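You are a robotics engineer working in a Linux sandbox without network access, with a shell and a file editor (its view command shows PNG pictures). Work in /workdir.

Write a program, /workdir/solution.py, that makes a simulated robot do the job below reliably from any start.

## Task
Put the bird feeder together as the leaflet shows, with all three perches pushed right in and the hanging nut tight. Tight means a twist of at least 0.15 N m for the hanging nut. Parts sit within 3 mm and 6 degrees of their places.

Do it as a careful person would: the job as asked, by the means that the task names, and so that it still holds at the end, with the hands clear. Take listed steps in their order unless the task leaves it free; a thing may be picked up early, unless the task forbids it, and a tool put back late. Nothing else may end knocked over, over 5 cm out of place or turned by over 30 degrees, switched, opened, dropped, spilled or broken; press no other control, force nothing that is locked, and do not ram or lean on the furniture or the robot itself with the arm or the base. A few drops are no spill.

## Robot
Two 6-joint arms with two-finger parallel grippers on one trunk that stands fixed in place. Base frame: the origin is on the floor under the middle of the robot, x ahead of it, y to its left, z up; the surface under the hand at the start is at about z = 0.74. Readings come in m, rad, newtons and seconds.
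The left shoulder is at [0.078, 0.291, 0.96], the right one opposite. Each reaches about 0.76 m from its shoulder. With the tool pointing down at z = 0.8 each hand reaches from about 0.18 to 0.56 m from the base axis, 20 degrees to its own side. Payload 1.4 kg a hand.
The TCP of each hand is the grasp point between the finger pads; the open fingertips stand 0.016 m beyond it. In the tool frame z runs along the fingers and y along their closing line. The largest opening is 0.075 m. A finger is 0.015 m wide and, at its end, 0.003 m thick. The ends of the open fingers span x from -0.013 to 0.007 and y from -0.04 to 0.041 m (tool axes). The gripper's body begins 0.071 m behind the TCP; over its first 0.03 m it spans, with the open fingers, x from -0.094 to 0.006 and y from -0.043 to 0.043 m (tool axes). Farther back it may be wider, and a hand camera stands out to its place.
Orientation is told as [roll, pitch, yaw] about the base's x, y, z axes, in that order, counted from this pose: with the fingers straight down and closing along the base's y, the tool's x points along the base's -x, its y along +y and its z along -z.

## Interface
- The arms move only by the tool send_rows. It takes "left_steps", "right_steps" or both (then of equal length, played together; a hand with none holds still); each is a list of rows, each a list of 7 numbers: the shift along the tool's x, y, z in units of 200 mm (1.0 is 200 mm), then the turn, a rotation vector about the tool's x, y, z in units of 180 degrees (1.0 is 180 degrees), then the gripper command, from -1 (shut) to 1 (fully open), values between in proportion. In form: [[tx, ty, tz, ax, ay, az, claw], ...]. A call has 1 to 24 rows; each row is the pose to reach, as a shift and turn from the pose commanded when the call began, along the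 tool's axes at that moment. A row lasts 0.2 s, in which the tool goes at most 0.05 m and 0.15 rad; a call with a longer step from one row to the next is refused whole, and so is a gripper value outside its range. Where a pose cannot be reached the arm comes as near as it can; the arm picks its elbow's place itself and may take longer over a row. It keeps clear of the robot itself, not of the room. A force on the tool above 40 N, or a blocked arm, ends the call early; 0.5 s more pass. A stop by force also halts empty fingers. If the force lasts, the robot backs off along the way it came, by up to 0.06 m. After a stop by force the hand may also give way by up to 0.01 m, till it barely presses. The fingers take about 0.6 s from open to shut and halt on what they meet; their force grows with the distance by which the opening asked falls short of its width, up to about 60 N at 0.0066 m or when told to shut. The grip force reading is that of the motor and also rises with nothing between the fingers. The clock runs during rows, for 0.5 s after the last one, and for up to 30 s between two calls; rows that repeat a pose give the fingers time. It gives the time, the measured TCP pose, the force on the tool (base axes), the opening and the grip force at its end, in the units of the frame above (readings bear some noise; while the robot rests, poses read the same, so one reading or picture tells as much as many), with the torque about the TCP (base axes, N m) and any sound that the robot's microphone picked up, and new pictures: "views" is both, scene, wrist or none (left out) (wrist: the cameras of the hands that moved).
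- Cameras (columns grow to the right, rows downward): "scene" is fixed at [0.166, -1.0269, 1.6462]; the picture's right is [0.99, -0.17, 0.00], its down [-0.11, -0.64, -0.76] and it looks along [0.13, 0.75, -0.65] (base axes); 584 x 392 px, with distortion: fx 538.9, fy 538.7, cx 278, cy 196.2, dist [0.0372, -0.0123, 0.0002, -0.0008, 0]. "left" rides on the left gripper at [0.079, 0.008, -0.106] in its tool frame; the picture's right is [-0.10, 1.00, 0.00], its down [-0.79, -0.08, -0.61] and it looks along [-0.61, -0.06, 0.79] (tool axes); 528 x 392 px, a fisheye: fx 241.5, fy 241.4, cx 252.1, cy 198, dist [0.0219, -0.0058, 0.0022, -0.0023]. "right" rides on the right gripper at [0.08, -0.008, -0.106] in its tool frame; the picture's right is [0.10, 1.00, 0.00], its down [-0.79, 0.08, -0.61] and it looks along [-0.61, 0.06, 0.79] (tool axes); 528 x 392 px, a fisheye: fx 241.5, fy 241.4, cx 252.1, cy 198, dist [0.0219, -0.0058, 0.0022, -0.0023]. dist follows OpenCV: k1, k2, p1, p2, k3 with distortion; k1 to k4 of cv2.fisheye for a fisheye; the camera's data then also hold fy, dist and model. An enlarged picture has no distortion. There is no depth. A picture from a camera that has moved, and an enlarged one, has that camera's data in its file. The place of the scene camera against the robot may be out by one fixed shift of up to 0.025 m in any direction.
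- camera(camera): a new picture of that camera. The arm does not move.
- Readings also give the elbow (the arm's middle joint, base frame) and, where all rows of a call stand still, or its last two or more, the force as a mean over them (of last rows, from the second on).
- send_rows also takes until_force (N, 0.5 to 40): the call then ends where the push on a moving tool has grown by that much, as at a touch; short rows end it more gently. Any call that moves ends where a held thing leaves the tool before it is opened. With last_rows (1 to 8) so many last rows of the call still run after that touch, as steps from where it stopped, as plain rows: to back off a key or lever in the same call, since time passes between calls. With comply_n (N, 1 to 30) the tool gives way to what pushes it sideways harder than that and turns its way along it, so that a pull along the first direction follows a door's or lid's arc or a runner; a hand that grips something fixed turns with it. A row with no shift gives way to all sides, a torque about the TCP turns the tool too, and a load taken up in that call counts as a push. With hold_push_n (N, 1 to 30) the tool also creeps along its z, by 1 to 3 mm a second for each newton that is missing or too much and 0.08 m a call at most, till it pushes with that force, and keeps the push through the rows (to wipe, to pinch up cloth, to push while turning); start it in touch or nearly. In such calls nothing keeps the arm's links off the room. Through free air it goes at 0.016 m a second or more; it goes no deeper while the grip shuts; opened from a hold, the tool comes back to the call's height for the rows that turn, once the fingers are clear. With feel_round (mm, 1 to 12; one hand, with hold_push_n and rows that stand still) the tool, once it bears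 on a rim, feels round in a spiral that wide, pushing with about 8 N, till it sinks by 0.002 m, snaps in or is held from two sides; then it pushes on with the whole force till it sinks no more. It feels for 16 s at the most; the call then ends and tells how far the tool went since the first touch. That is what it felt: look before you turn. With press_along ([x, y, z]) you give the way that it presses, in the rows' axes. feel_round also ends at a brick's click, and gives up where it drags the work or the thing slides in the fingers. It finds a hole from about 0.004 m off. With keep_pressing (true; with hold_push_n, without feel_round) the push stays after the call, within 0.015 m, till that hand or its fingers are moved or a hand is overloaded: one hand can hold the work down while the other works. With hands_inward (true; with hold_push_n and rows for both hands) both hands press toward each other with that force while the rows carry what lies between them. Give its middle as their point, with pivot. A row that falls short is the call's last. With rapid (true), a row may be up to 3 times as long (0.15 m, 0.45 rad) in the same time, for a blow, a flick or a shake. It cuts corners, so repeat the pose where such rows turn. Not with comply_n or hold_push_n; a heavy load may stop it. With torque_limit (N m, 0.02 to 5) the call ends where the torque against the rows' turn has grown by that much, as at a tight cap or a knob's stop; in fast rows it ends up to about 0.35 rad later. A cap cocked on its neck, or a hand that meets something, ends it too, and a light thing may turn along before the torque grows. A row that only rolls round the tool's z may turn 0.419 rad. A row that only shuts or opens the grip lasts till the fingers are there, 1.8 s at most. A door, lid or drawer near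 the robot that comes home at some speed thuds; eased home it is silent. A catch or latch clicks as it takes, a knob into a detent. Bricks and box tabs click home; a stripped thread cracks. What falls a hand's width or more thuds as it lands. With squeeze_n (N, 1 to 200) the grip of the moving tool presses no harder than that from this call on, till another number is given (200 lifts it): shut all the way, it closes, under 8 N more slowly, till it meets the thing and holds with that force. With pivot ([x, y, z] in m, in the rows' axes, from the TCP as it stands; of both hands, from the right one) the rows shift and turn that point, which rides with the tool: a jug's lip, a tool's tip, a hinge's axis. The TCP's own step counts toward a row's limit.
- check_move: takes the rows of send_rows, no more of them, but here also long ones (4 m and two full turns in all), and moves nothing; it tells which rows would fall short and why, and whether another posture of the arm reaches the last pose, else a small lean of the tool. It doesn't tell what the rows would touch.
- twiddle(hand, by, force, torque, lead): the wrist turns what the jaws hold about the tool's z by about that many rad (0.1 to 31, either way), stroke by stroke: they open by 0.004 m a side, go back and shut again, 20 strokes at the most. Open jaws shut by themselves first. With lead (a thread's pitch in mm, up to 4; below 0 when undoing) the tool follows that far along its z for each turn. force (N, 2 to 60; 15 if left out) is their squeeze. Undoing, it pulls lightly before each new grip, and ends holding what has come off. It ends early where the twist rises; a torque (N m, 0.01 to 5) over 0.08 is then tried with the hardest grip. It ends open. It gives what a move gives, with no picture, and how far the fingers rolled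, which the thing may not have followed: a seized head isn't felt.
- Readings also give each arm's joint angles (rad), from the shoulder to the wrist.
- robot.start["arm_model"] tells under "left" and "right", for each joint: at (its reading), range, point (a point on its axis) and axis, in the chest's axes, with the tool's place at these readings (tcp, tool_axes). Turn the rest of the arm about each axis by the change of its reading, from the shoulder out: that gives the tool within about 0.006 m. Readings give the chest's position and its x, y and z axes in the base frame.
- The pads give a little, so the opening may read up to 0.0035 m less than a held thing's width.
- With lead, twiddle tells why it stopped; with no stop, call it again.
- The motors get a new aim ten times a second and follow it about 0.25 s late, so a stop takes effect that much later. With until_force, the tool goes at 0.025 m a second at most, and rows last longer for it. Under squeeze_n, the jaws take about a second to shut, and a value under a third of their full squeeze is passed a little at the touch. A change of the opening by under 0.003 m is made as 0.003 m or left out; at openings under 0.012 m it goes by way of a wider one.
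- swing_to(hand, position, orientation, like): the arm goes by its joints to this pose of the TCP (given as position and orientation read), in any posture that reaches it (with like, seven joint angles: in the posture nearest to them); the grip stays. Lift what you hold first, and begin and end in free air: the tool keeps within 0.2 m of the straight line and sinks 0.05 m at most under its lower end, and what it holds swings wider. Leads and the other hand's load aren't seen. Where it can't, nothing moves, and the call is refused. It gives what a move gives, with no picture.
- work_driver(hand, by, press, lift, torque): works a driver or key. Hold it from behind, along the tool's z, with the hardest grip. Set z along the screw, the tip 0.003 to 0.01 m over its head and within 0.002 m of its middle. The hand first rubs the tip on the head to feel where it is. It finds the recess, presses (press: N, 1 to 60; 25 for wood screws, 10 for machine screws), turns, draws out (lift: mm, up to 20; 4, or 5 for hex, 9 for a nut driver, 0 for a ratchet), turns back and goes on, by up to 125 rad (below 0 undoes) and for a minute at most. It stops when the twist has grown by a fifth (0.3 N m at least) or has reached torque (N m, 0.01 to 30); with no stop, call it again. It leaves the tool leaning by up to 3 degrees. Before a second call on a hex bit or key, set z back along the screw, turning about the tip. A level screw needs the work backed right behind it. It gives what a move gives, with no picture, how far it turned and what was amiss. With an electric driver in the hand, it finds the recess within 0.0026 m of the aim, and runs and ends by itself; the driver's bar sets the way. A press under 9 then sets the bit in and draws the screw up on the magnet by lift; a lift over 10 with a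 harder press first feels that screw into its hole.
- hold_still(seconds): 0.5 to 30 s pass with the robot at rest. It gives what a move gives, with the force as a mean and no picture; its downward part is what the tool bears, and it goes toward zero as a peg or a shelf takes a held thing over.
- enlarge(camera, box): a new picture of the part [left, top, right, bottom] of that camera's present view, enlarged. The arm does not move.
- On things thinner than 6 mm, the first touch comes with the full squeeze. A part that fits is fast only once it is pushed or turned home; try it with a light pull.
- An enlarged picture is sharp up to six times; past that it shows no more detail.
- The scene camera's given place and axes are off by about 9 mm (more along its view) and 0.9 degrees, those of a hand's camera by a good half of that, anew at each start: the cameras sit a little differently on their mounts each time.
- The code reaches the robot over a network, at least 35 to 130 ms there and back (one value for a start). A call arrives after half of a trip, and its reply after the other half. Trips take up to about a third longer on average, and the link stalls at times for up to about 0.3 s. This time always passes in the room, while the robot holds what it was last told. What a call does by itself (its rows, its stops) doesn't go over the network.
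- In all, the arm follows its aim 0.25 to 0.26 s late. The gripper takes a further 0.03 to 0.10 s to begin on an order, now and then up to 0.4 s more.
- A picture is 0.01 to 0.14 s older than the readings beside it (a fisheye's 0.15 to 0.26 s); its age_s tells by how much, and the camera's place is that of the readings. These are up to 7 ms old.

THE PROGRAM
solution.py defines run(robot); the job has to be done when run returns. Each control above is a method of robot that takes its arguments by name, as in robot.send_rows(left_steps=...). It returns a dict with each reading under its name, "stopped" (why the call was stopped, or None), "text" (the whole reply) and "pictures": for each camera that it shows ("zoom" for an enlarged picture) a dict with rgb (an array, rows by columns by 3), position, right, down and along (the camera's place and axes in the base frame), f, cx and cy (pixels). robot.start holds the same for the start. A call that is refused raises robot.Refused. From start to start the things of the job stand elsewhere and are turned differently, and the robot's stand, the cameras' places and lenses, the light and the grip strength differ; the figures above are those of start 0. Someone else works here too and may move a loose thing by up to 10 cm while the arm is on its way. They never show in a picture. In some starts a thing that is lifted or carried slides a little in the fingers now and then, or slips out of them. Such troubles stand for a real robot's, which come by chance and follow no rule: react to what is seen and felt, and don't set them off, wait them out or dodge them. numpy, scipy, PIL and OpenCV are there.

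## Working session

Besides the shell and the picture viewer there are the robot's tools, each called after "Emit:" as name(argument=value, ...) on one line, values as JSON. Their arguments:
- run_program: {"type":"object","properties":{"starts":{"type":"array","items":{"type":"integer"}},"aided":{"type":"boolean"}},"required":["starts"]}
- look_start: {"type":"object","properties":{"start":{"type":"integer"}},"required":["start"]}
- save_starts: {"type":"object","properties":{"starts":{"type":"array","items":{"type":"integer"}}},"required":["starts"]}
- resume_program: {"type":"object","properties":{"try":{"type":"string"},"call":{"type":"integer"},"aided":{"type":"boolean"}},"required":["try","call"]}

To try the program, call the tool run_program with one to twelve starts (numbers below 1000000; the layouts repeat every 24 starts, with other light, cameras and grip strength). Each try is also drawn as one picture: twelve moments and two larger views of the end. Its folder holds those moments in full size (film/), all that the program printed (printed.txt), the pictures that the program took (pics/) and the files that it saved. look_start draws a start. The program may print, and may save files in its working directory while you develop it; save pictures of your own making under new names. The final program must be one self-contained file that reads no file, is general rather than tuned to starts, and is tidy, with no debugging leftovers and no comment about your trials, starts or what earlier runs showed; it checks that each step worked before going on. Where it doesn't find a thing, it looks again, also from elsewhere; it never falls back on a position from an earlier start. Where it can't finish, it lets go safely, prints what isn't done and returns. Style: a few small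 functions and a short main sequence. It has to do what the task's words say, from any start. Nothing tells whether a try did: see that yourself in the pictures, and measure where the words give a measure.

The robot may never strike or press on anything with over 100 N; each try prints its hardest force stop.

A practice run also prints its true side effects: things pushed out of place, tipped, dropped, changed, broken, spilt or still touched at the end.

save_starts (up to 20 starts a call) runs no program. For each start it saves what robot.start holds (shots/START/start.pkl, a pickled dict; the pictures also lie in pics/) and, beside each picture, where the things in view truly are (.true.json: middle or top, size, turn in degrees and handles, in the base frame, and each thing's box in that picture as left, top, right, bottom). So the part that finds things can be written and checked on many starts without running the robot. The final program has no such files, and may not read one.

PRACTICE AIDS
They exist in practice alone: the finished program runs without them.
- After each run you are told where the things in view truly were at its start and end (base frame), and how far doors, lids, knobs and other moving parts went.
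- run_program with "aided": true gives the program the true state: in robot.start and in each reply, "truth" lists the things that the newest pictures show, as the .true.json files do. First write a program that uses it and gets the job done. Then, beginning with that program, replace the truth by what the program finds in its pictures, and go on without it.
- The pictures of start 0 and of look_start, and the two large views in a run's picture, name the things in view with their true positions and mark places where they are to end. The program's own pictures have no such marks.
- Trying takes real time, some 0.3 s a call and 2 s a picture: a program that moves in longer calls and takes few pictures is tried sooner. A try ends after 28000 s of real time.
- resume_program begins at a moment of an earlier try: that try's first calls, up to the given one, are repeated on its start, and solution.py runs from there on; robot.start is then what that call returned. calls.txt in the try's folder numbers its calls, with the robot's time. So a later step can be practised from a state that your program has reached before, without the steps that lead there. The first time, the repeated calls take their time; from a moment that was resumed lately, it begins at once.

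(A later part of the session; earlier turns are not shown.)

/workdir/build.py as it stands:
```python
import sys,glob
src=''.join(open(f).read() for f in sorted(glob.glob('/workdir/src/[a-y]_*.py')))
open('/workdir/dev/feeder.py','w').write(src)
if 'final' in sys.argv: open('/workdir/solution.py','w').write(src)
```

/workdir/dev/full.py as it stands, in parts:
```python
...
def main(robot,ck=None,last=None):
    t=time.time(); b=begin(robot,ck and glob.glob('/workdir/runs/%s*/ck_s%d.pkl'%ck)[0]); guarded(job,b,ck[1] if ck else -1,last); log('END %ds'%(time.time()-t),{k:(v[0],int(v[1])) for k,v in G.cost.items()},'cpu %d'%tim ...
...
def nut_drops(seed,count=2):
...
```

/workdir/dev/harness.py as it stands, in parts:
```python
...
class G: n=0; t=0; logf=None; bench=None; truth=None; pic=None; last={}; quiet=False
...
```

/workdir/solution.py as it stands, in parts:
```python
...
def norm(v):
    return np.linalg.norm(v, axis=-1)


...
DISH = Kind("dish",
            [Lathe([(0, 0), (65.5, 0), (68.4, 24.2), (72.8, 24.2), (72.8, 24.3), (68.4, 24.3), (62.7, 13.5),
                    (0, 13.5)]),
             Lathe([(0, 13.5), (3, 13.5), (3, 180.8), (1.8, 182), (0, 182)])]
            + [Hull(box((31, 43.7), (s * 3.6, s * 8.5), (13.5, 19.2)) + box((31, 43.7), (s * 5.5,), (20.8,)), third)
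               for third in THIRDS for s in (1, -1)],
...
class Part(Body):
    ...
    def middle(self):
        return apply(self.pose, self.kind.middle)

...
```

```bash
cd /workdir && cat src/d_arm.py
```

```text
# ---------------------------------------------------------------- moving

ARMS_APART = 0.035                                 # the robot itself keeps its arms about this far from each other
JOINT_CHOICES = np.arange(1, 64)[:, None] >> np.arange(6) & 1
STIFFNESS = array([80, 80, 80, 10, 10, 10])        # of the joints, in N m per rad
FRICTION = array([(4, 2.5, 6.6, 6, 6.8, 7.4), (0, 33, 6, 0, 0, 0)]) / 1000   # in rad, and per metre of the hand's lever


def shortest_way(nodes, is_open):
    """The open legs that lead from the first node to the second, if any; legs are tried only as they are needed."""
    cost, proven = cdist(nodes, nodes) + 0.2, set()
    for _ in range(400):
        before, way = dijkstra(cost, indices=0, return_predecessors=True)[1], [1]
        while before[way[0]] >= 0:
            way.insert(0, before[way[0]])
        for a, b in set(zip(way, way[1:])) - proven:
            if not is_open(nodes[a], nodes[b]):
                cost[a, b] = cost[b, a] = 0
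                break
            proven.add((a, b))
        else:
            return list(zip(nodes[way], nodes[way[1:]]))
    return []


class Arm(Hand):
    """Drives one arm. `aim` is where its motors are told to be; it leads the joints by their friction and load."""

    def __init__(self, bench, side):
        super().__init__(bench.belief, bench.robot.start, side)
        self.bench, self.claw, self.outward = bench, 1.0, 1 if side == "left" else -1
        self.read(tool_pose(bench.robot.start, side))
        self.aim = self.joints
        self.gripped, self.burden = 0.0, 0.0       # the width and the weight of what it holds
        self.force = np.zeros(3)                   # on the tool, beyond that weight
        self.shunned = []                          # postures in which the present step went wrong

    @property
    def other(self):
        return next(arm for arm in self.bench.arms if arm is not self)

    @property
    def held(self):
        return [part for part in self.bench.parts if part.known and part.rides_on(self)]

    def send(self, aims, loaded, **options):
        """Plays joint aims as rows, and tells whether a limit ended them. Only a load keeps a long lead."""
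        start, way = self.joints, np.vstack([self.aim, *aims])
        poses = self.linkage.forward(way + self.strain(way, self.burden * Z))
        steps = twist_between(SAME, inv(poses[0]) @ poses[1:])
        rows = np.c_[steps[:, :3] / 0.2, steps[:, 3:] / pi, np.full(len(steps), self.claw)].tolist()
        try:
            reply = self.bench.robot.send_rows(**{self.side + "_steps": rows}, **options)
        except self.bench.robot.Refused as why:
            self.aim = self.joints
            raise Trouble("a move was refused: %s" % why)
        self.read(tool_pose(reply, self.side))
        self.gap, self.force = reply[self.side + "_finger_gap"], reply[self.side + "_force"] + self.burden * Z
        fell_short = "out of reach" in reply["text"]
        lead = aims[-1] - self.joints if loaded else self.free_lead(aims[-1] - self.joints, self.joints - start)
        self.aim = self.joints + lead * (not reply["stopped"] and not fell_short)
        for part in self.held:
            if part.parent is self and (self.gap < 0.6 * self.gripped or "left the tool" in reply["text"]):
                self.burden = 0
                part.lose()
                raise Slip("the %s slipped out" % part.kind.name)
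        if fell_short and np.ptp(way, axis=0).any():
            raise Trouble("the %s arm did not get there" % self.side)
        if reply["stopped"] and not options.keys() & {"torque_limit", "until_force"}:
            raise Trouble("the %s arm was stopped: %s" % (self.side, reply["stopped"]))
        return bool(reply["stopped"])

    def friction(self, joints):
        return FRICTION[0] + FRICTION[1] * abs(self.load(joints))

    def free_lead(self, reckoned, moved):
        """Blends the reckoned lead with what friction makes likely after a move, so that errors don't add up."""
        friction = self.friction(self.joints)
        likely = np.where(abs(moved) > 0.01, np.sign(moved) * friction, np.clip(reckoned, -friction, friction))
        return likely + np.clip(reckoned - likely, -1.5 * friction, 1.5 * friction) / 2

    def strain(self, joints, force):
        """How far ahead each joint has to be aimed for the fingertips to push with this force."""
        return self.linkage.screws(joints, 0.01 * Z)[..., :3] @ force / STIFFNESS

    def efforts(self, path):
        """How many rows each step of a path of joint angles takes at the top speed."""
        steps = twist_between(self.linkage.forward(path[:-1]), self.linkage.forward(path[1:]))
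        turns = abs(np.diff(path, axis=0)).max(1)
        return np.max([norm(steps[:, :3]) / 0.04, norm(steps[:, 3:]) / 0.12, turns / 0.17], 0)

    def follow(self, path, pace=1.0, push=None, rows=1, **options):
        """Follows a dense path of joint angles at a share of the top speed, aiming ahead by each joint's friction.
        Where it is to touch something, `push` is the force on that. Tells whether a limit ended the move."""
        if not np.isfinite(path).all():
            raise Trouble("the %s arm cannot reach" % self.side)
        clock = np.r_[0, np.cumsum(self.efforts(path) / pace + 1e-9)]
        count = max(int(clock[-1]) + 1, rows)
        ticks = np.r_[0.4, np.arange(1, count), count - 0.4, count] if count > 1 else np.ones(1)
        marks = np.stack([np.interp(np.r_[0, ticks] / count * clock[-1], clock, joint) for joint in path.T], 1)
        lead, aims = self.aim - self.joints, [self.aim]
        for before, joints, friction in zip(marks, marks[1:], self.friction(marks[1:])):
            lead = np.where(abs(joints - before) > 0.0007, np.sign(joints - before) * friction, lead)
            step = array([aims[-1], joints + lead + (0 if push is None else self.strain(joints, push))])
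            aims += list(np.linspace(*step, int(self.efforts(step)[0] / 1.15) + 2)[1:])
        aims = aims[1:] + aims[-1:] * (3 if count > 3 else 1)
        return any(self.send(aims[first:first + 22], push is not None or first + 22 < len(aims), **options)
                   for first in range(0, len(aims), 22))

    def line(self, goal):
        """The joint angles along the straight way to this pose."""
        path = self.joints_for(nudge(self.pose, np.linspace(0, 1, 25)[:, None] * twist_between(self.pose, goal)))
        return np.vstack([self.joints, path[1:]])

    def glide(self, goal, pace=0.4, push=None):
        self.follow(self.line(goal), pace, push)

    def press(self, force):
        self.send([self.aim + share * self.strain(self.joints, force) for share in (0.3, 0.6, 1, 1)], True)

    def rebalance(self, force):
        """Adds this force for good, without moving."""
        aim = self.aim
        self.press(force)
        self.aim = aim

    def bear(self, weight):
        """Takes up or gives back a weight on the spot, as the soft joints would else sag or spring back."""
        if weight != self.burden:
            self.rebalance((weight - self.burden) * Z)
        self.burden = weight

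    def settle(self, goal, within=MM, point=np.zeros(3), axis=Z):
        """Glides to a pose, and trims until this point of the tool is close to its place, above all across the axis.
        As each joint that moves lands a little off, it moves only those that are worth it.
        Where it meets something firm, it eases off and stays."""
        weights = np.diag([1, 1, 1, 0.04, 0.04, 0.04]) - np.pad(0.55 * np.outer(axis, axis), (0, 3))
        stuck = 0
        for attempt in range(8):
            miss = weights @ twist_between(self.pose @ frame(point), goal @ frame(point))
            if norm(miss) < within * (1 + 0.06 * attempt) or stuck == 2:
                return
            rates = weights @ self.linkage.screws(self.joints, point).T * JOINT_CHOICES[:, None]
            turns = np.linalg.pinv(rates) @ miss
            costs = norm((rates @ turns[..., None])[..., 0] - miss) ** 2 + (rates ** 2).sum((1, 2)) * 0.003 ** 2
            trim = array([self.joints, self.joints + turns[costs.argmin()]])
            self.follow(self.line(goal) if norm(miss) > 4 * MM else trim, 0.4)
            if norm(self.force) > 12:
                return self.rebalance(0.8 * self.force)
            left = weights @ twist_between(self.pose @ frame(point), goal @ frame(point))
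            stuck = (stuck + 1) * (left @ miss > 0.7 * miss @ miss)

    def grip(self, gap, squeeze=30):
        """Opens the fingers to this gap, or shuts them with this force."""
        self.claw = float(np.clip(2 * gap / OPEN - 1, -1, 1))
        self.send([self.aim] * (3 if gap else 6), not gap, squeeze_n=squeeze)

    def balls(self, joints, gaps):
        """Spheres round hand and arm, some room to spare included: their centres for each posture, and radii."""
        links = frame(self.values[:3]) @ self.linkage.links(joints + self.bias(joints))
        finger = np.vstack([FINGER_BALLS + [0, gap / 2, 0, 0] for gap in gaps])
        hand = np.vstack([finger, finger * [1, -1, 1, 1], PALM_BALLS + [0, 0, 0, 0.002]])
        points, wrist = self.linkage.points, self.linkage.wrist
        forward = unit(points[4] - wrist)
        centres = [apply(links[:, 1], np.linspace(points[1], points[2], 4)[1:3]),
                   apply(links[:, 2], np.linspace(points[2], points[3], 5)),
                   apply(links[:, 3], array([wrist + 0.068 * forward, points[3] + 0.045 * forward])),
                   apply(links[:, 5] @ self.linkage.tool, hand[:, :3])]
        return np.concatenate(centres, 1), np.r_[np.full(9, 0.052), hand[:, 3]]

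    def clearance(self, joints, gaps=None, part=None):
        """For each posture, the least room round this arm with what it holds, or with these gaps at this part."""
        centres, radii = self.balls(joints, gaps or [self.gap])
        if self.held and part is None:
            skin = apply(inv(self.pose), np.vstack([apply(held.pose, held.kind.skin) for held in self.held]))
            centres = np.concatenate([centres, apply(self.pose_at(joints), skin)], 1)
            radii = np.r_[radii, np.zeros(len(skin))]
        room = np.minimum(self.bench.distance(centres, self.held + [part]), self.other.distance(centres) - ARMS_APART)
        upper_arm, offsets = centres[:, 1:2] - centres[:, :1], centres[:, 7:] - centres[:, :1]
        shares = np.clip((offsets * upper_arm).sum(-1) / norm(upper_arm) ** 2, -1, 2)
        room[:, 7:] = np.minimum(room[:, 7:], norm(offsets - shares[..., None] * upper_arm) - 0.044)
        return (room - radii).min(1)

    def distance(self, points):
        """How far points are from this arm."""
        centres, radii = self.balls(self.joints[None], [self.gap])
        return (cdist(centres[0], points.reshape(-1, 3)) - radii[:, None]).min(0).reshape(points.shape[:-1])

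    def leeway(self, joints):
        """How far each posture is from the joints' limits and from a stretched elbow."""
        low, high = self.linkage.limits.T
        to_limits = np.minimum(joints - low, high - joints).min(-1)
        return np.nan_to_num(np.minimum(to_limits, 0.43 * joints[..., 2] ** 2), nan=-1)

    def way_out(self, poses):
        """The freest short path away from one of these poses: up, back along the fingers, or toward the shoulder."""
        paths = []
        for pose in poses:
            back, home = -pose[:3, 2], unit((self.linkage.points[0] - pose[:3, 3]) * [1, 1, 0])
            paths += [self.joints_for(shift(unit(way), np.linspace(0, 0.045, 16)) @ pose)
                      for way in (Z, back, Z + back, 3 * Z + home, Z + home)]
        paths = [path for path in paths if self.leeway(path).min() > 0]
        if not paths:
            raise Trouble("the %s arm has no way out" % self.side)
        return max(paths, key=lambda path: np.minimum(self.clearance(path[::3]), 0.004).sum()
                   + 0.02 * min(self.leeway(path).min(), 0.1))

    def withdraw(self):
        self.follow(self.way_out([self.pose]), 0.4)

    def rate(self, poses, gaps, part, slack=0.0):
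        """Marks from 0 to 1 for each row of stations: 0 if one is out of reach or touches something.
        A plan that is under way may have some slack."""
        slack += self.bench.slack
        joints = self.joints_for(poses.reshape(-1, 4, 4)).reshape(poses.shape[:-2] + (6,))
        marks = np.clip((self.leeway(joints).min(-1) - 0.04 + 5 * slack) / 0.3, 0, 1) ** 0.5
        marks *= abs(np.diff(np.nan_to_num(joints), axis=-2)).max((-1, -2), initial=0) < 1
        for posture in self.shunned:
            marks *= 1 - 0.85 * np.exp(-(norm(np.nan_to_num(joints) - posture).min(-1) / 0.4) ** 2)
        for station in range(poses.shape[-3])[::-1]:
            alive = marks > 0
            if alive.any():
                room = self.clearance(joints[alive, station], gaps, part)
                marks[alive] *= np.clip((room - 0.002 + slack) / 0.01, 0, 1) ** 0.4
        return marks

    def levelled(self, joints, ups, heights=None):
        """These postures with the tool leant so that these directions in it point up, and at these heights."""
        poses = self.pose_at(joints)
        poses[:, :3, :3] = rot(np.cross((poses[:, :3, :3] @ ups[..., None])[..., 0], Z)) @ poses[:, :3, :3]
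        if heights is not None:
            poses[:, 2, 3] = heights
        return self.joints_for(poses)

    def route(self, goal, room, scatter):
        """The legs of a way to these joint angles that keeps this room, or as much as its ends allow.
        What is held stays level if it is to end so."""
        ends, dice = array([self.joints, goal]), self.bench.dice
        tips, tight = self.pose_at(ends), self.clearance(ends) - 0.002
        level = self.held and norm(tips[0, 2, :3] - tips[1, 2, :3]) < 0.2

        def is_free(path):
            away = cdist(self.pose_at(path)[:, :3, 3], tips[:, :3, 3])
            return self.clearance(path) >= np.minimum((tight + 0.15 * away).min(1), room)

        def between(a, b):
            path = np.linspace(a, b, int(abs(a - b).max() / 0.025) + 2)
            rows = np.linspace(*self.pose_at(array([a, b]))[:, 2], len(path))
            return self.levelled(path, unit(rows[:, :3]), rows[:, 3]) if level else path

        def is_open(a, b):
            path = between(a, b)
            return self.leeway(path).min() > min(self.leeway(ends).min() - 0.005, 0.05) and is_free(path).all()

        if is_open(*ends):
            return [between(*ends)]
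        mixed = ends[0] + dice.uniform(0, 1, (600, 6)) * (ends[1] - ends[0]) + dice.normal(0, scatter, (600, 6))
        for _ in range(2 * bool(level)):
            mixed = self.levelled(mixed[self.leeway(mixed) > 0], tips[0, 2, :3])
        nodes = np.vstack([self.joints_for(chain(shift(Z, 0.015 * np.arange(1, 9) ** 1.33), tips)), mixed])
        nodes = nodes[self.leeway(nodes) > 0.07]
        nodes = np.vstack([ends, nodes[is_free(nodes)][:90]])
        return [between(*leg) for leg in shortest_way(nodes, is_open)]

    def travel(self, goal):
        """Goes to a pose through free air."""
        if not self.try_travel(goal):
            self.shunned.append(np.nan_to_num(self.joints_for(goal)))
            raise Trouble("no free way for the %s arm" % self.side)

    def try_travel(self, goal):
        joints = self.joints_for(goal)
        possible = self.leeway(joints) > 0 and self.clearance(joints[None])[0] > -0.008
        for room, scatter in ((0.02, 0.3), (0.015, 0.6), (0.01, 0.2)) * int(possible):
            if legs := self.route(joints, room, scatter):
                for leg in legs:
                    self.follow(leg, 0.7 if self.held else 1)
                return True
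        return False


class Bench:
    """The robot, its arms, the parts, and the room round them."""
    PLATFORM = array([(-0.2, -0.44, 0.80), (0.168, 0.44, 0.862)])
    POST = array([(-0.025, -0.025, 0.8), (0.025, 0.025, 1.6)])
    SIDES = 0.56

    def __init__(self, robot):
        self.robot, self.belief, self.dice = robot, Belief(), np.random.default_rng(0)
        self.parts = [Part(self.belief, kind) for kind in (DISH, ROOF, COLLAR, CONE, TUBE, PERCH, PERCH, PERCH, NUT)]
        self.dish, self.roof, self.collar, self.cone, self.tube, *self.perches, self.nut = self.parts
        self.rod, self.lugs = Part(self.belief, ROD, self.dish, shift(Z, ROD_TOP)), Part(self.belief, LUGS, self.dish)
        self.arms = self.left, self.right = Arm(self, "left"), Arm(self, "right")
        self.cradles = [Part(self.belief, CRADLES) for _ in self.perches]
        self.board = array([(0.17, -0.5), (0.7, 0.5)])
        self.calibrated = False                    # until then, the arms stay above all parts
        self.good = 0.15                           # a plan with this mark is not worth moving things for
        self.slack = 0.0                           # by so much plans may eat into the room to spare

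    def outside(self, points):
        """How far points are beyond the board's edge."""
        return (abs(points[..., :2] - self.board.mean(0)) - np.ptp(self.board, axis=0) / 2).max(-1)

    def ground(self, points):
        """The height of the board, or of the table beside it, under these points."""
        return np.interp(self.outside(points), (-0.005, 0.012), (BOARD, TABLE))

    def room(self, points):
        """How far points are from the ground, the robot, the side tables, and the leaflet behind the board."""
        (x, y, z), foot = points.T, self.board[1, 0] + 0.015 if self.calibrated else 0.515
        for u, v, _ in (part.middle for part in self.parts if part.known and part.strayed):
            foot = np.maximum(foot, u + 0.03 - 3 * (y - v) ** 2)
        leaflet = np.maximum(0.9 * (foot - x) + 0.43 * (z - BOARD), z - 1.01)
        robot = [norm(points - np.clip(points, *corners)) for corners in (self.PLATFORM, self.POST)]
        floor = self.ground(points) if self.calibrated else BOARD + ROD_TOP
        return np.min([z - floor + 0.0015, leaflet, np.maximum(self.SIDES - abs(y), z - 0.98), *robot], 0)

    def distance(self, points, ignored=(), room=True):
        """How far points are from the parts and cradles where they were last seen, and from the room.
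        Long distances come out too short."""
        cylinders = [(part.pose @ pose, *sizes) for part in self.parts + self.cradles
                     if part not in ignored for pose, *sizes in part.kind.bulk]
        shape, points = points.shape[:-1], points.reshape(-1, 3)
        least = self.room(points) if room else np.full(len(points), np.inf)
        for pose, radius, low, high, bore in cylinders:
            away = cdist(apply(pose, Z[None] * (low + high) / 2), points)[0] - np.hypot(radius, (high - low) / 2)
            near = np.flatnonzero(away < np.minimum(least, 0.075))
            u, v, w = apply(inv(pose), points[near]).T
            out, beyond = np.maximum(np.hypot(u, v) - radius, bore - np.hypot(u, v)), np.maximum(low - w, w - high)
            away[near] = np.where((out > 0) & (beyond > 0), np.hypot(out, beyond), np.maximum(out, beyond))
            least = np.minimum(least, away)
        return least.reshape(shape)
```

```bash
cd /workdir && cat src/e_look.py; cat sum.sh
```

```text
# ---------------------------------------------------------------- finding the parts

def least_agreement(arm, part):
    """The share of its edges that a picture has to bear out. The collar's round body alone agrees at any turn,
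    and a perch in the hand fits falsely where it shows against the wooden table."""
    strict = part.kind is COLLAR and not part.parent and not part.strayed or part.kind is PERCH and part.parent is arm
    return 0.72 if strict else 0.55


def margin(arm, part):
    """How far from its believed place a part may show to this camera."""
    jacobian = part.seen_from(arm.camera)[:3]
    return 0.006 + 2.5 * np.sqrt(np.linalg.eigvalsh(jacobian @ arm.belief.cov @ jacobian.T).max())


def photograph(arm, part=None):
    """A picture from the hand's camera, enlarged on where the part may be; None if that is out of view."""
    if part is None:
        data = arm.bench.robot.camera(camera=arm.side)["pictures"][arm.side]
    else:
        points = apply(inv(arm.camera.pose) @ part.pose, part.kind.skin)
        usable = arm.lens.shows(points) & (unit(points)[:, 2] > 0.55)
        if usable.mean() < 0.4:
            return None
        pixels = arm.lens.pixels(points[usable])
        border = (margin(arm, part) / norm(points[usable]) * arm.lens.focal[0])[:, None]
        low, high = (pixels - border).min(0), (pixels + border).max(0)
        half = np.clip((high - low).max() / 2, 44, 150)
        middle = np.clip((low + high) / 2, half, arm.lens.size - half - 1)
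        corners = np.r_[middle - half, middle + half].astype(int).tolist()
        data = arm.bench.robot.enlarge(camera=arm.side, box=corners)["pictures"]["zoom"]
    picture = Picture(data)
    arm.read(picture.read_pose @ inv(arm.mount))
    return picture


def blockers(arm, part=None):
    """The solids that may hide the part from this camera, with their poses in the camera's frame."""
    found = [solid for hand in arm.bench.arms if part is not hand.tips for solid in hand.solids()]
    found.append(([Hull(box(*arm.bench.PLATFORM.T / MM))], SAME))
    eye, whole = arm.camera.pose[:3, 3], part.parent if part in (arm.bench.rod, arm.bench.lugs) else part
    for other in arm.bench.parts:
        if other.known and other is not whole and not other.kind.clear:
            if part is None or norm(np.cross(other.middle - eye, unit(part.middle - eye))) < (
                    other.kind.radius + 1.5 * part.kind.radius):
                found.append((other.kind.solids, other.pose))
    return [(solids, inv(arm.camera.pose) @ pose) for solids, pose in found]


def turnings(pose, kind):
    """Stacks of the poses that come from turning this one about the vertical."""
    middle, period = apply(pose, kind.middle), kind.period if abs(pose[2, 2]) > 0.98 else 2 * pi
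    turns = frame(middle, np.outer(np.arange(-18, 18) * period / 36, Z)) @ frame(-middle) @ pose
    return np.split(turns, 2) if period else [turns[:1]]


def measure(arm, part, picture, turning=()):
    """Finds the part in the picture near where it is believed, or in any turn of some poses, and updates the belief.
    Tells whether it is there, or gives None if too little of it can show."""
    camera, kind, hiding = arm.camera.pose, part.kind, blockers(arm, part)
    crop = Crop(picture, kind, inv(camera) @ part.pose, margin(arm, part))

    def expected():
        rows, sight = both(camera).T @ part.seen_from(arm.camera), apply(inv(camera), part.middle)
        to_origin = lever((inv(camera) @ part.pose)[:3, 3] - sight)
        noise = to_origin @ np.diag(np.repeat([0.12 * MM, 0.15 * MM / kind.radius], 3) ** 2) @ to_origin.T
        noise[:3, :3] += np.outer(sight, sight) * 0.004 ** 2
        return rows, rows @ arm.belief.cov @ rows.T + noise

    def trial(start):
        part.local = start
        prior, (jacobian, doubt) = inv(camera) @ part.pose, expected()
        _, pose, left_open = scan(crop, kind, prior[None], doubt, hiding)
        pose, information, agreement = fit(crop, kind, sift(crop, kind, pose, left_open, hiding), prior, doubt, hiding)
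        return agreement, start, jacobian, doubt, twist_between(prior, pose), information

    before = part.local
    starts = [before @ inv(part.pose) @ stack[scan(crop, kind, inv(camera) @ stack, expected()[1], hiding)[0]]
              for pose in turning for stack in turnings(pose, kind)]
    agreement, start, jacobian, doubt, twist, information = best(map(trial, starts or [before]))
    surprise, moved = twist @ solve(doubt, twist), both(camera) @ twist * [1, 1, 0, 0, 0, 0]
    if agreement > least_agreement(arm, part) and 12 < surprise < 25 and not part.parent:
        part.loosen(np.outer(moved, moved))        # the part was moved; the arm is not to blame
        agreement, start, jacobian, doubt, twist, information = trial(start)
    seen = bool(agreement > least_agreement(arm, part) and twist @ solve(doubt, twist) < 25)
    part.local = start if seen else before
    if seen:
        arm.belief.update(jacobian, doubt, twist, information)
    return seen if information.any() else None


def look(arm, part):
    """Measures a part in a new picture. If it isn't as believed, allows that the arm is a little off,
    and the part too, unless it is seated, or faint and better seen by the hand that holds it."""
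    picture = photograph(arm, part)
    seen = picture and measure(arm, part, picture)
    if seen is False and part in arm.bench.parts:
        before = arm.belief.cov.copy()
        doubt = spread(4, 4, 4, 6, 6, 6) if part.parent else spread(12, 12, 0, 0, 0, 8 * bool(part.kind.period))
        part.loosen(doubt * (not part.seated and not (part.kind.clear and part.parent is arm.other)))
        arm.allow_play()
        turning = [] if part.parent or part.kind is DISH else [part.pose]
        seen = measure(arm, part, photograph(arm, part) or picture, turning)
        if not seen:
            arm.belief.cov = before
    return seen


def likely_places(arm, part, picture):
    """The two places at which the picture best shows a part's colour: on the arm's half of the board, or,
    for a part that has strayed, also beside the board, in the dish, and below where it was last."""
    bench, kind = arm.bench, part.kind
    height = 0.015 if kind is DISH else apply(kind.rest, kind.middle)[2]
    hiding = [(solids, pose) for solids, pose in blockers(arm) if not part.strayed or solids is not DISH.solids]
    colour, outside = from_above(picture, arm.camera.pose, height, hiding, bench.board), bench.outside(GRID)
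    spots = colour_spots(colour, bench.board, kind, part.strayed | (outside > -0.015))
    ignored = [other for other in bench.parts if other.rides_on(part) or not other.known] + bench.cradles
    if part.strayed:
        spots *= np.clip(0.8 - 5 * outside, 0, 1)
        spots += 0.3 * np.exp(-(norm(GRID - part.middle[:2]) / 0.04) ** 2)
        ignored.append(bench.dish)
    else:
        spots[(outside > 0.05) | (GRID[..., 1] * arm.outward < -0.01 - kind.radius)] = 0
    spots[bench.distance(np.dstack([GRID, np.full(spots.shape, BOARD + 0.015)]), ignored, False) < 0.006] = 0
    for _ in range(2):
        if spots.max() > 0.12:
            yield (place := GRID.reshape(-1, 2)[spots.argmax()])
            spots[norm(GRID - place) < max(0.03, 0.7 * kind.radius)] = 0


def try_place(arm, part, place):
    """Tells whether a part shows near this place: at rest on the board, astride its edge, or anyhow if it strayed."""
    bench, kind = arm.bench, part.kind
    part.rest(*place, spot_of(part.pose, kind)[2], 4 + 0.12 * kind.radius / MM)
    poses = [part.pose]
    if part.strayed:
        ground = bench.ground(place) + FLOOR * (norm(place - bench.dish.middle[:2]) < 0.06)
        poses = [frame((*place, ground)) @ kind.lying(tilt) for tilt in kind.falls]
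        part.place(None, poses[0], spread(10, 10, 5, 7, 7, 10))
    if kind.rest is SAME and abs(bench.outside(place)) < 0.02 + 0.3 * kind.radius:
        poses.append(frame((*place, TABLE)) @ kind.lying(0.75 * (BOARD - TABLE) / kind.bulk[0][1]))
        part.loosen(spread(3, 3, 1.5, 3, 3, 0))
    aim_along(arm, part)
    close = photograph(arm, part)
    seen = bool(close and measure(arm, part, close, poses))
    part.strayed |= seen and len(poses) > 1 and bench.outside(part.middle) > -0.012
    return seen


def has_twin(bench, part):
    """Whether a like part is believed at the same place, so that one thing has been taken for both."""
    return any(norm(other.middle - part.middle) < (0.011 if part.strayed or other.strayed else 0.02)
               for other in bench.parts if other.known and other.kind is part.kind and other is not part)


def examine(bench, part):
    """Makes out from close by how a part that has strayed lies; tells whether a look from another side bears it out."""
    arm, sides = nearest(bench, part), []
    park(arm.other)
    for _ in range(3):
        watch_over(arm, part.middle, sides)
        if sides and look(arm, part):
            return True
        if not try_place(arm, part, part.middle[:2]):
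            break
        sides.append(unit(arm.camera.pose[:3, 3] - part.middle))
    return False


def search(arm, wanted):
    """Looks from where the hand is for those of these parts whose place isn't known."""
    picture = photograph(arm)
    for part in [part for part in wanted if not part.known]:
        last_seen, start = (part.parent, part.local), arm.joints
        for place in list(likely_places(arm, part, picture)):
            seen = try_place(arm, part, place) and (not part.strayed or examine(arm.bench, part))
            part.known = seen and not has_twin(arm.bench, part)
            if part.known:
                break
            part.parent, part.local = last_seen
        if norm(arm.joints - start) > 0.01:
            picture = photograph(arm)


def aim_along(arm, part):
    """Notes that a part's place was read off this camera's picture, so that it shares the camera's errors."""
    change = np.eye(len(arm.belief.cov))
    carried = (lever(part.pose[:3, 3] - arm.camera.pose[:3, 3]) @ arm.camera.jacobian())[:3]
    sight = part.pose[:3, 3] - arm.camera.pose[:3, 3]
    change[part.errors][:2] += (carried - np.outer(sight / sight[2], carried[2]))[:2]
    arm.belief.cov = change @ arm.belief.cov @ change.T


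def hand_poses(at, yaws, tilts, rolls=0.0):
    """Poses of the tool at a point; with a positive tilt the camera rises over that point."""
    return chain(frame(at), spin(Z, yaws), FINGERS_DOWN, spin(Y, tilts), spin(X, rolls))


def lookouts(arm):
    """Poses of the tool from which its camera overlooks the board; the arm parks at the first."""
    return [hand_poses((x, arm.outward * y, z), arm.outward * yaw, tilt)[0] for x, y, z, yaw, tilt in (
        (0.3, 0.33, 1.0, 0, -0.05), (0.38, 0.22, 1.04, -0.4, -0.35), (0.45, 0.33, 1.0, 0, -0.3),
        (0.3, 0.12, 1.0, -0.5, -0.05))]


def park(*arms):
    """Takes arms to their side, as far as the way is free; twice, as one may first be in the other's way."""
    for arm in arms * len(arms):
        home = lookouts(arm)[0]
        if abs(arm.joints - arm.joints_for(home)).max() > 0.15:
            arm.try_travel(home)


def watch(arm, point, prefer, distances=(0.19, 0.25, 0.32)):
    """Brings the camera to see a point past the fingers, from the free place that gets the best mark for its joint
    angles, the way to the camera and its distance. Tells whether there was such a place."""
    if any(part.kind is ROOF for part in arm.held):
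        sights = unit(array([(-0.04, 0, 1)]))
    else:
        sights = unit(array([(-0.25, 0, 1), (-0.7, 0.65, 0.75), (-0.7, -0.65, 0.75)]))[:3 if arm.gap < 0.02 else 1]
    aimed = frame(-arm.mount[:3, 3] - np.multiply.outer(distances, sights))
    poses = chain(hand_poses(point, angles(18), np.arange(-1.3, 0.61, 0.19), np.arange(-0.9, 1, 0.3)), aimed)
    joints, eyes = arm.joints_for(poses), (poses @ arm.mount)[:, :3, 3] - point
    leeway = arm.leeway(joints)
    marks = np.where(leeway > 0.1, prefer(np.nan_to_num(joints), unit(eyes), norm(eyes)) + np.minimum(leeway, 0.3), -99)
    ranked = np.argsort(-marks)[:min((marks > -99).sum(), 1500)]
    sight_lines = point + eyes[ranked, None] * np.linspace(0.2, 0.9, 8)[:, None]
    room = arm.bench.distance(sight_lines, arm.held + arm.other.held, arm.bench.calibrated)
    open_view = (np.minimum(room, arm.other.distance(sight_lines)) / norm(sight_lines - point)).min(1, initial=0.25)
    marks = marks[ranked] + 5 * open_view
    ranked = ranked[np.argsort(-marks)[:(open_view > 0).sum()]]
    for batch in np.array_split(ranked, 10):
        free = batch[arm.clearance(joints[batch]) > 0.022] if len(batch) else []
        if len(free) and arm.try_travel(poses[free[0]]):
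            return True
    return False


def watch_across(arm, point, axis, steep):
    """Brings the camera to see a point from close by, across this axis, and about this steeply from above."""
    return watch(arm, point, lambda joints, ways, distances: -abs(ways @ axis) - 0.5 * abs(ways[:, 2] - steep)
                 - 4 * distances - 0.05 * norm(joints - arm.joints))


def watch_near(arm, point, pose):
    """Brings the camera to see a point from a posture close to that for this pose, so that their errors are alike."""
    near = arm.joints_for(pose)
    return watch(arm, point, lambda joints, ways, distances: -norm(joints - near) - 2 * distances)


def watch_over(arm, point, sides=()):
    """Brings the camera to see a point from half above, and not from these sides."""
    def prefer(joints, ways, distances):
        alike = (ways @ np.reshape(sides, (-1, 3)).T).max(1, initial=0.75)
        return -3 * abs(ways[:, 2] - 0.75) - 3 * abs(distances - 0.25) - 0.3 * norm(joints - arm.joints) - 6 * alike

    return watch(arm, point, prefer)


def nearest(bench, part):
    return min(bench.arms, key=lambda arm: norm(arm.linkage.points[0] - part.middle))


def sweep(bench, wanted):
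    """Searches for these parts over where they were lost, from where the hands are, and from the lookouts;
    tells whether all were found."""
    for part in wanted:
        if part.strayed and not part.known and watch_over(arm := nearest(bench, part), part.middle):
            search(arm, [part])
    views = [(arm, None) for arm in bench.arms] + [(arm, pose) for arm in bench.arms for pose in lookouts(arm)[::-1]]
    for arm, pose in views:
        if all(part.known for part in wanted):
            break
        if pose is not None:
            park(arm.other)
            arm.try_travel(pose)
        search(arm, wanted)
    return all(part.known for part in wanted)


def take_stock(bench, parts):
    """Looks whether those of these parts that are loose are still where they were, and finds those that aren't."""
    for part in parts:
        if part.known and part.parent is None:
            arm = min(bench.arms, key=lambda arm: norm(arm.pose[:3, 3] - part.middle))
            riders = [rider for rider in (bench.roof, bench.collar) if rider.parent is part]
            others = [(arm.other, part)] + [(arm, rider) for rider in riders]
            if look(arm, part) is False and not any(look(*pair) for pair in others) or has_twin(bench, part):
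                part.lose()
    if not sweep(bench, parts):
        missing = [part for part in parts if not part.known]
        for part in missing:
            part.lose()
        raise Trouble("cannot find the " + missing[0].kind.name)


def calibrate(arm):
    """Looks at the dish from postures far apart, which shows the errors of the arm's joints and camera.
    Gives for each look the arm, its joint angles, and the dish's pose in the camera's frame."""
    dish, visited, sightings = arm.bench.dish, [arm.joints], []

    def novelty(joints, ways, distances):
        return cdist(joints, visited).min(1) - 0.25 * norm(joints - arm.joints) - 3 * distances - 9 * (ways[:, 2] < 0.6)

    for _ in range(6):
        if watch(arm, dish.pose[:3, 3] + 0.02 * Z, novelty, (0.3, 0.34, 0.38)):
            visited.append(arm.joints)
            if seen := look(arm, dish):
                sightings.append((arm, arm.joints, inv(arm.camera.pose) @ dish.pose))
            elif seen is False:
                take_stock(arm.bench, [dish])
    return sightings


def has_moved(dish, arm, joints, sighting):
    """Whether the dish no longer shows as it did from this posture."""
    park(arm.other)
    arm.travel(arm.pose_at(joints))
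    dish.loosen(spread(10, 10, 0, 0, 0, 0))
    seen = look(arm, dish)
    return not seen or norm((arm.pose_at(joints) @ arm.camera.local @ sighting - dish.pose)[:2, 3]) > 6 * MM


def outline_board(bench, greys):
    """Puts the board where these maps from above are grey, with other colours round it."""
    size = (BOARD_SIZE / 0.0025).astype(int)
    kernel = np.pad(np.ones(size), 12, constant_values=-2)
    score = cv2.filter2D(np.sign(np.sum(greys, 0)).astype(np.float32), -1, kernel, borderType=cv2.BORDER_CONSTANT)
    bench.board = GRID.reshape(-1, 2)[score.argmax()] + np.outer((-0.5, 0.5), BOARD_SIZE)


def survey(bench):
    """Learns the errors of both arms, by a dish that has to stand still meanwhile, and finds the board."""
    for arm in bench.arms:
        for pose in lookouts(arm)[:2] * (arm.claw == 1):
            arm.travel(pose)
            if look(arm, arm.tips):
                break
        arm.grip(0)
    take_stock(bench, [bench.dish])
    bench.dish.loosen(spread(10, 10, 0, 0, 0, 0))
    greys, sightings = [], []
    for arm in bench.arms:
        park(arm.other)
        sightings += calibrate(arm)
        for pose in lookouts(arm)[1::-1]:
            arm.travel(pose)
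            colour = from_above(photograph(arm), arm.camera.pose, 0, blockers(arm), bench.board)
            greys.append(np.where(norm(colour) < 0.25, 1.5, -1.0 * (colour[..., 0] < 9)))
    if not sightings or has_moved(bench.dish, *sightings[0]):
        for arm in bench.arms:
            arm.forget()
        raise Trouble("the dish was moved during the survey")
    outline_board(bench, greys)
    park(*bench.arms)


def find_parts(bench):
    """Finds all parts, and notes the cradles in which the perches lie."""
    take_stock(bench, bench.parts)
    bench.calibrated = True
    bench.perches.sort(key=lambda perch: norm(perch.middle - bench.dish.middle))
    for perch, cradles in zip(bench.perches, bench.cradles):
        cradles.place(perch, SAME, spread(0.1, 0.1, 0.1, 0.1, 0.1, 0.1))
        cradles.attach(None)
#!/bin/bash
# sum.sh RUNPREFIX : the steps and troubles of a run
for p in "$@"; do for d in /workdir/runs/$p*; do echo "== $(basename $d)"; grep -E '!!|at \[|perch out|> plan|set_down|sweep \[.[a-z]|REFUSED|reply|END|Error|check_not|force|sink failed' $d/log.txt | grep -v "None \['stops so far" | awk '{$2=""; k=$3 $4 $5 $6 $7; if(k!=p || $3!="reply")print; p=k}' | cut -c1-${W:-150} | head -${N:-45}; grep truth $d/log.txt | tail -1 | cut -c1-330; done; done
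```

```bash
cd /workdir && cat >> dev/full.py <<'EOF'
def force_roofed_move():
    "the feeder's place at the start of step 7 counts as useless"
    _ls=F.last_steps; first=[]
    def ls(b):
        if G.step==7:
            if not first: first.append(b.dish.middle.copy())
            if norm((b.dish.middle-first[0])[:2])<.03 and len(first)<2: return 0
        return _ls(b)
    F.last_steps=ls
    _sd=F.set_down
    def sd(a,p,g):
        if p.kind is DISH and G.step==7: first.append(0)
        return _sd(a,p,g)
    F.set_down=sd
EOF
cat > dev/wrapper2.py <<'EOF'
import sys; sys.path.insert(0,'/workdir/dev')
import full
def run(robot):
    full.nut_drops(int(abs(robot.start['left_position'][0]*1e4+robot.start['left_force'][0]*70+robot.start['right_force'][2]*10)),1)
    full.force_roofed_move()
    full.main(robot)
EOF
python3 build.py && python3 dev/lint.py; cp dev/wrapper2.py solution.py; cat dev/harness.py | head -80
```

```text
once ['run']
big measure 32
undefined set() 2200 lines
"dev only: logs, checkpoints"
import sys,os,pickle,io,time,traceback,glob,json
import numpy as np, cv2
import feeder as F
from feeder import *
np.set_printoptions(precision=2,suppress=True,linewidth=220)
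KINDS={k.name:k for k in (DISH,CONE,COLLAR,PERCH,TUBE,ROOF,NUT,ROD,TIPS,CRADLES,LUGS)}
class G: n=0; t=0; logf=None; bench=None; truth=None; pic=None; last={}; quiet=False
def log(*a):
    s='%4d %6.1f '%(G.n,G.t)+' '.join(str(x) for x in a)
    if G.logf: G.logf.write(s+'\n'); G.logf.flush()
    elif not G.quiet: print(s)
F.log=log
class Spy:
    def __init__(s,robot): s._r=robot; s.start=robot.start; s.Refused=robot.Refused
    def __getattr__(s,name):
        f=getattr(s._r,name)
        def call(**k):
            t0=time.time()
            try: r=f(**k)
            except s._r.Refused as e:
                log('REFUSED',name,str(e)[:300]); raise
            c=G.cost.setdefault(name,[0,0]); c[0]+=1; c[1]+=round(time.time()-t0,1)
            G.n+=1; G.t=r.get('time',G.t); G.reply=r
            if r.get('truth'): G.truth=r['truth']
            if r.get('pictures'): G.pic={k:v for k,v in list(r['pictures'].values())[0].items() if k!='rgb'}
            txt=r.get('text','')
            extra=[l for l in txt.split('\n') if l and not l.startswith(('time','left_','right_','chest','truth','stops so far')) and 'joints allow' not in l] if name not in('enlarge','camera') else []
            if G.gaps and name=='send_rows': log('   gaps',[(r[h+'_finger_gap'],r[h+'_gripper_force']) for h in('left','right')])
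            if r.get('stopped') or (extra and G.verbose): log('  reply',name,r.get('stopped'),extra)
            return r
        return call
G.cost={}; G.verbose=True; G.gaps=False
class Pk(pickle.Pickler):
    def persistent_id(s,o):
        if isinstance(o,F.Kind): return o.name
        if isinstance(o,Spy) or o is getattr(G.bench,'robot',0): return 'robot'
        if isinstance(o,np.ndarray) and o.ndim==3 and o.size>1e5: return 'none'
class Up(pickle.Unpickler):
    def persistent_load(s,k): return s.robot if k=='robot' else None if k=='none' else KINDS[k]
def dump(o,f):
    with open(f,'wb') as h: Pk(h).dump(o)
def undump(f,robot=None):
    u=Up(open(f,'rb')); u.robot=robot; o=u.load(); b=o[0] if isinstance(o,tuple) else o
    if not hasattr(b,'calibrated'):
        b.calibrated=b.floor==BOARD; b.dice=np.random.default_rng(0)
        for x in b.belief.bodies: x.strayed=False; x.gripped=0; x.shunned=[]
    b.slack=getattr(b,'slack',0.)
    for a in b.arms: a.burden=getattr(a,'burden',0); a.force=np.zeros(3)
    return o
def mark(name,*extra):
    dump((G.bench,G.n,extra),f'ck_{name}.pkl'); log('MARK',name,'call',G.n)
def overlay(pic,kind,pose,hiding,pose0=None):
    im=np.clip(pic.rgb,0,255).astype(np.uint8); k=528/len(im); im=cv2.resize(im,(528,528),interpolation=cv2.INTER_CUBIC)
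    for P,cols in ((pose0,((0,255,255),)*2),(pose,((255,0,0),(0,0,255)))):
        if P is None: continue
        e=Edges(pic,kind,P,hiding,(7 if P is pose else 14)/k)
        if len(e.points)==0: continue
        for u,o in zip(e.project(P)[0],e.outline): cv2.circle(im,tuple(np.round(((u+.5)*k-.5)*16).astype(int).tolist()),18,cols[0] if o else cols[1],-1,cv2.LINE_AA,4)
    return im
_fit,_measure=F.fit,F.measure
def fit_(picture,kind,pose,prior,doubt,blockers):
    r=_fit(picture,kind,pose,prior,doubt,blockers); G.fits.append(dict(crop=picture,pose=r[0],info=r[1],agree=r[2],prior=prior,doubt=doubt,hiding=blockers,size=picture.size)); return r
def measure_(arm,part,picture,*a,**k):
    if G.logf: dump((arm.bench,arm.side,arm.belief.bodies.index(part),G.pic,a or tuple(k.values())),f'm/{G.n:04d}.pkl')
    t=time.time(); G.fits=[]; ok=_measure(arm,part,picture,*a,**k); G.last=L=max(G.fits,key=lambda f:f['agree'])
    tw=twist_between(L['prior'],L['pose']); w=both(arm.camera.pose)@tw*np.repeat([1e3,1/DEG],3)
    G.line='%s %s %s agree %.2f chi %.1f size %d'%(arm.side[0].upper(),part.kind.name,'ok' if ok else 'NO',L['agree'],tw@solve(L['doubt'],tw),L['size'])+(' vs %.2f'%min(f['agree'] for f in G.fits))*(len(G.fits)>1)
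    log('see',G.line,w.round(1),'%.1fs'%(time.time()-t))
    G.im=overlay(L['crop'],part.kind,L['pose'],L['hiding'],L['prior'])
    cv2.putText(G.im,'%d %s'%(G.n,G.line),(3,18),0,.55,(255,255,0),2)
    if G.logf: cv2.imwrite(f'm/{G.n:04d}.jpg',G.im[...,::-1])
    return ok
F.fit,F.measure=fit_,measure_
U=np.repeat([1e3,1/DEG],3)
def rel(a,c):
    J=both(c.pose).T@a.seen_from(c); return twist_between(SAME,inv(c.pose)@a.pose)*U, np.sqrt(np.diag(J@a.belief.cov@J.T))*U
def report(b):
    for a in b.arms:
        sd=np.sqrt(np.diag(b.belief.cov))
```

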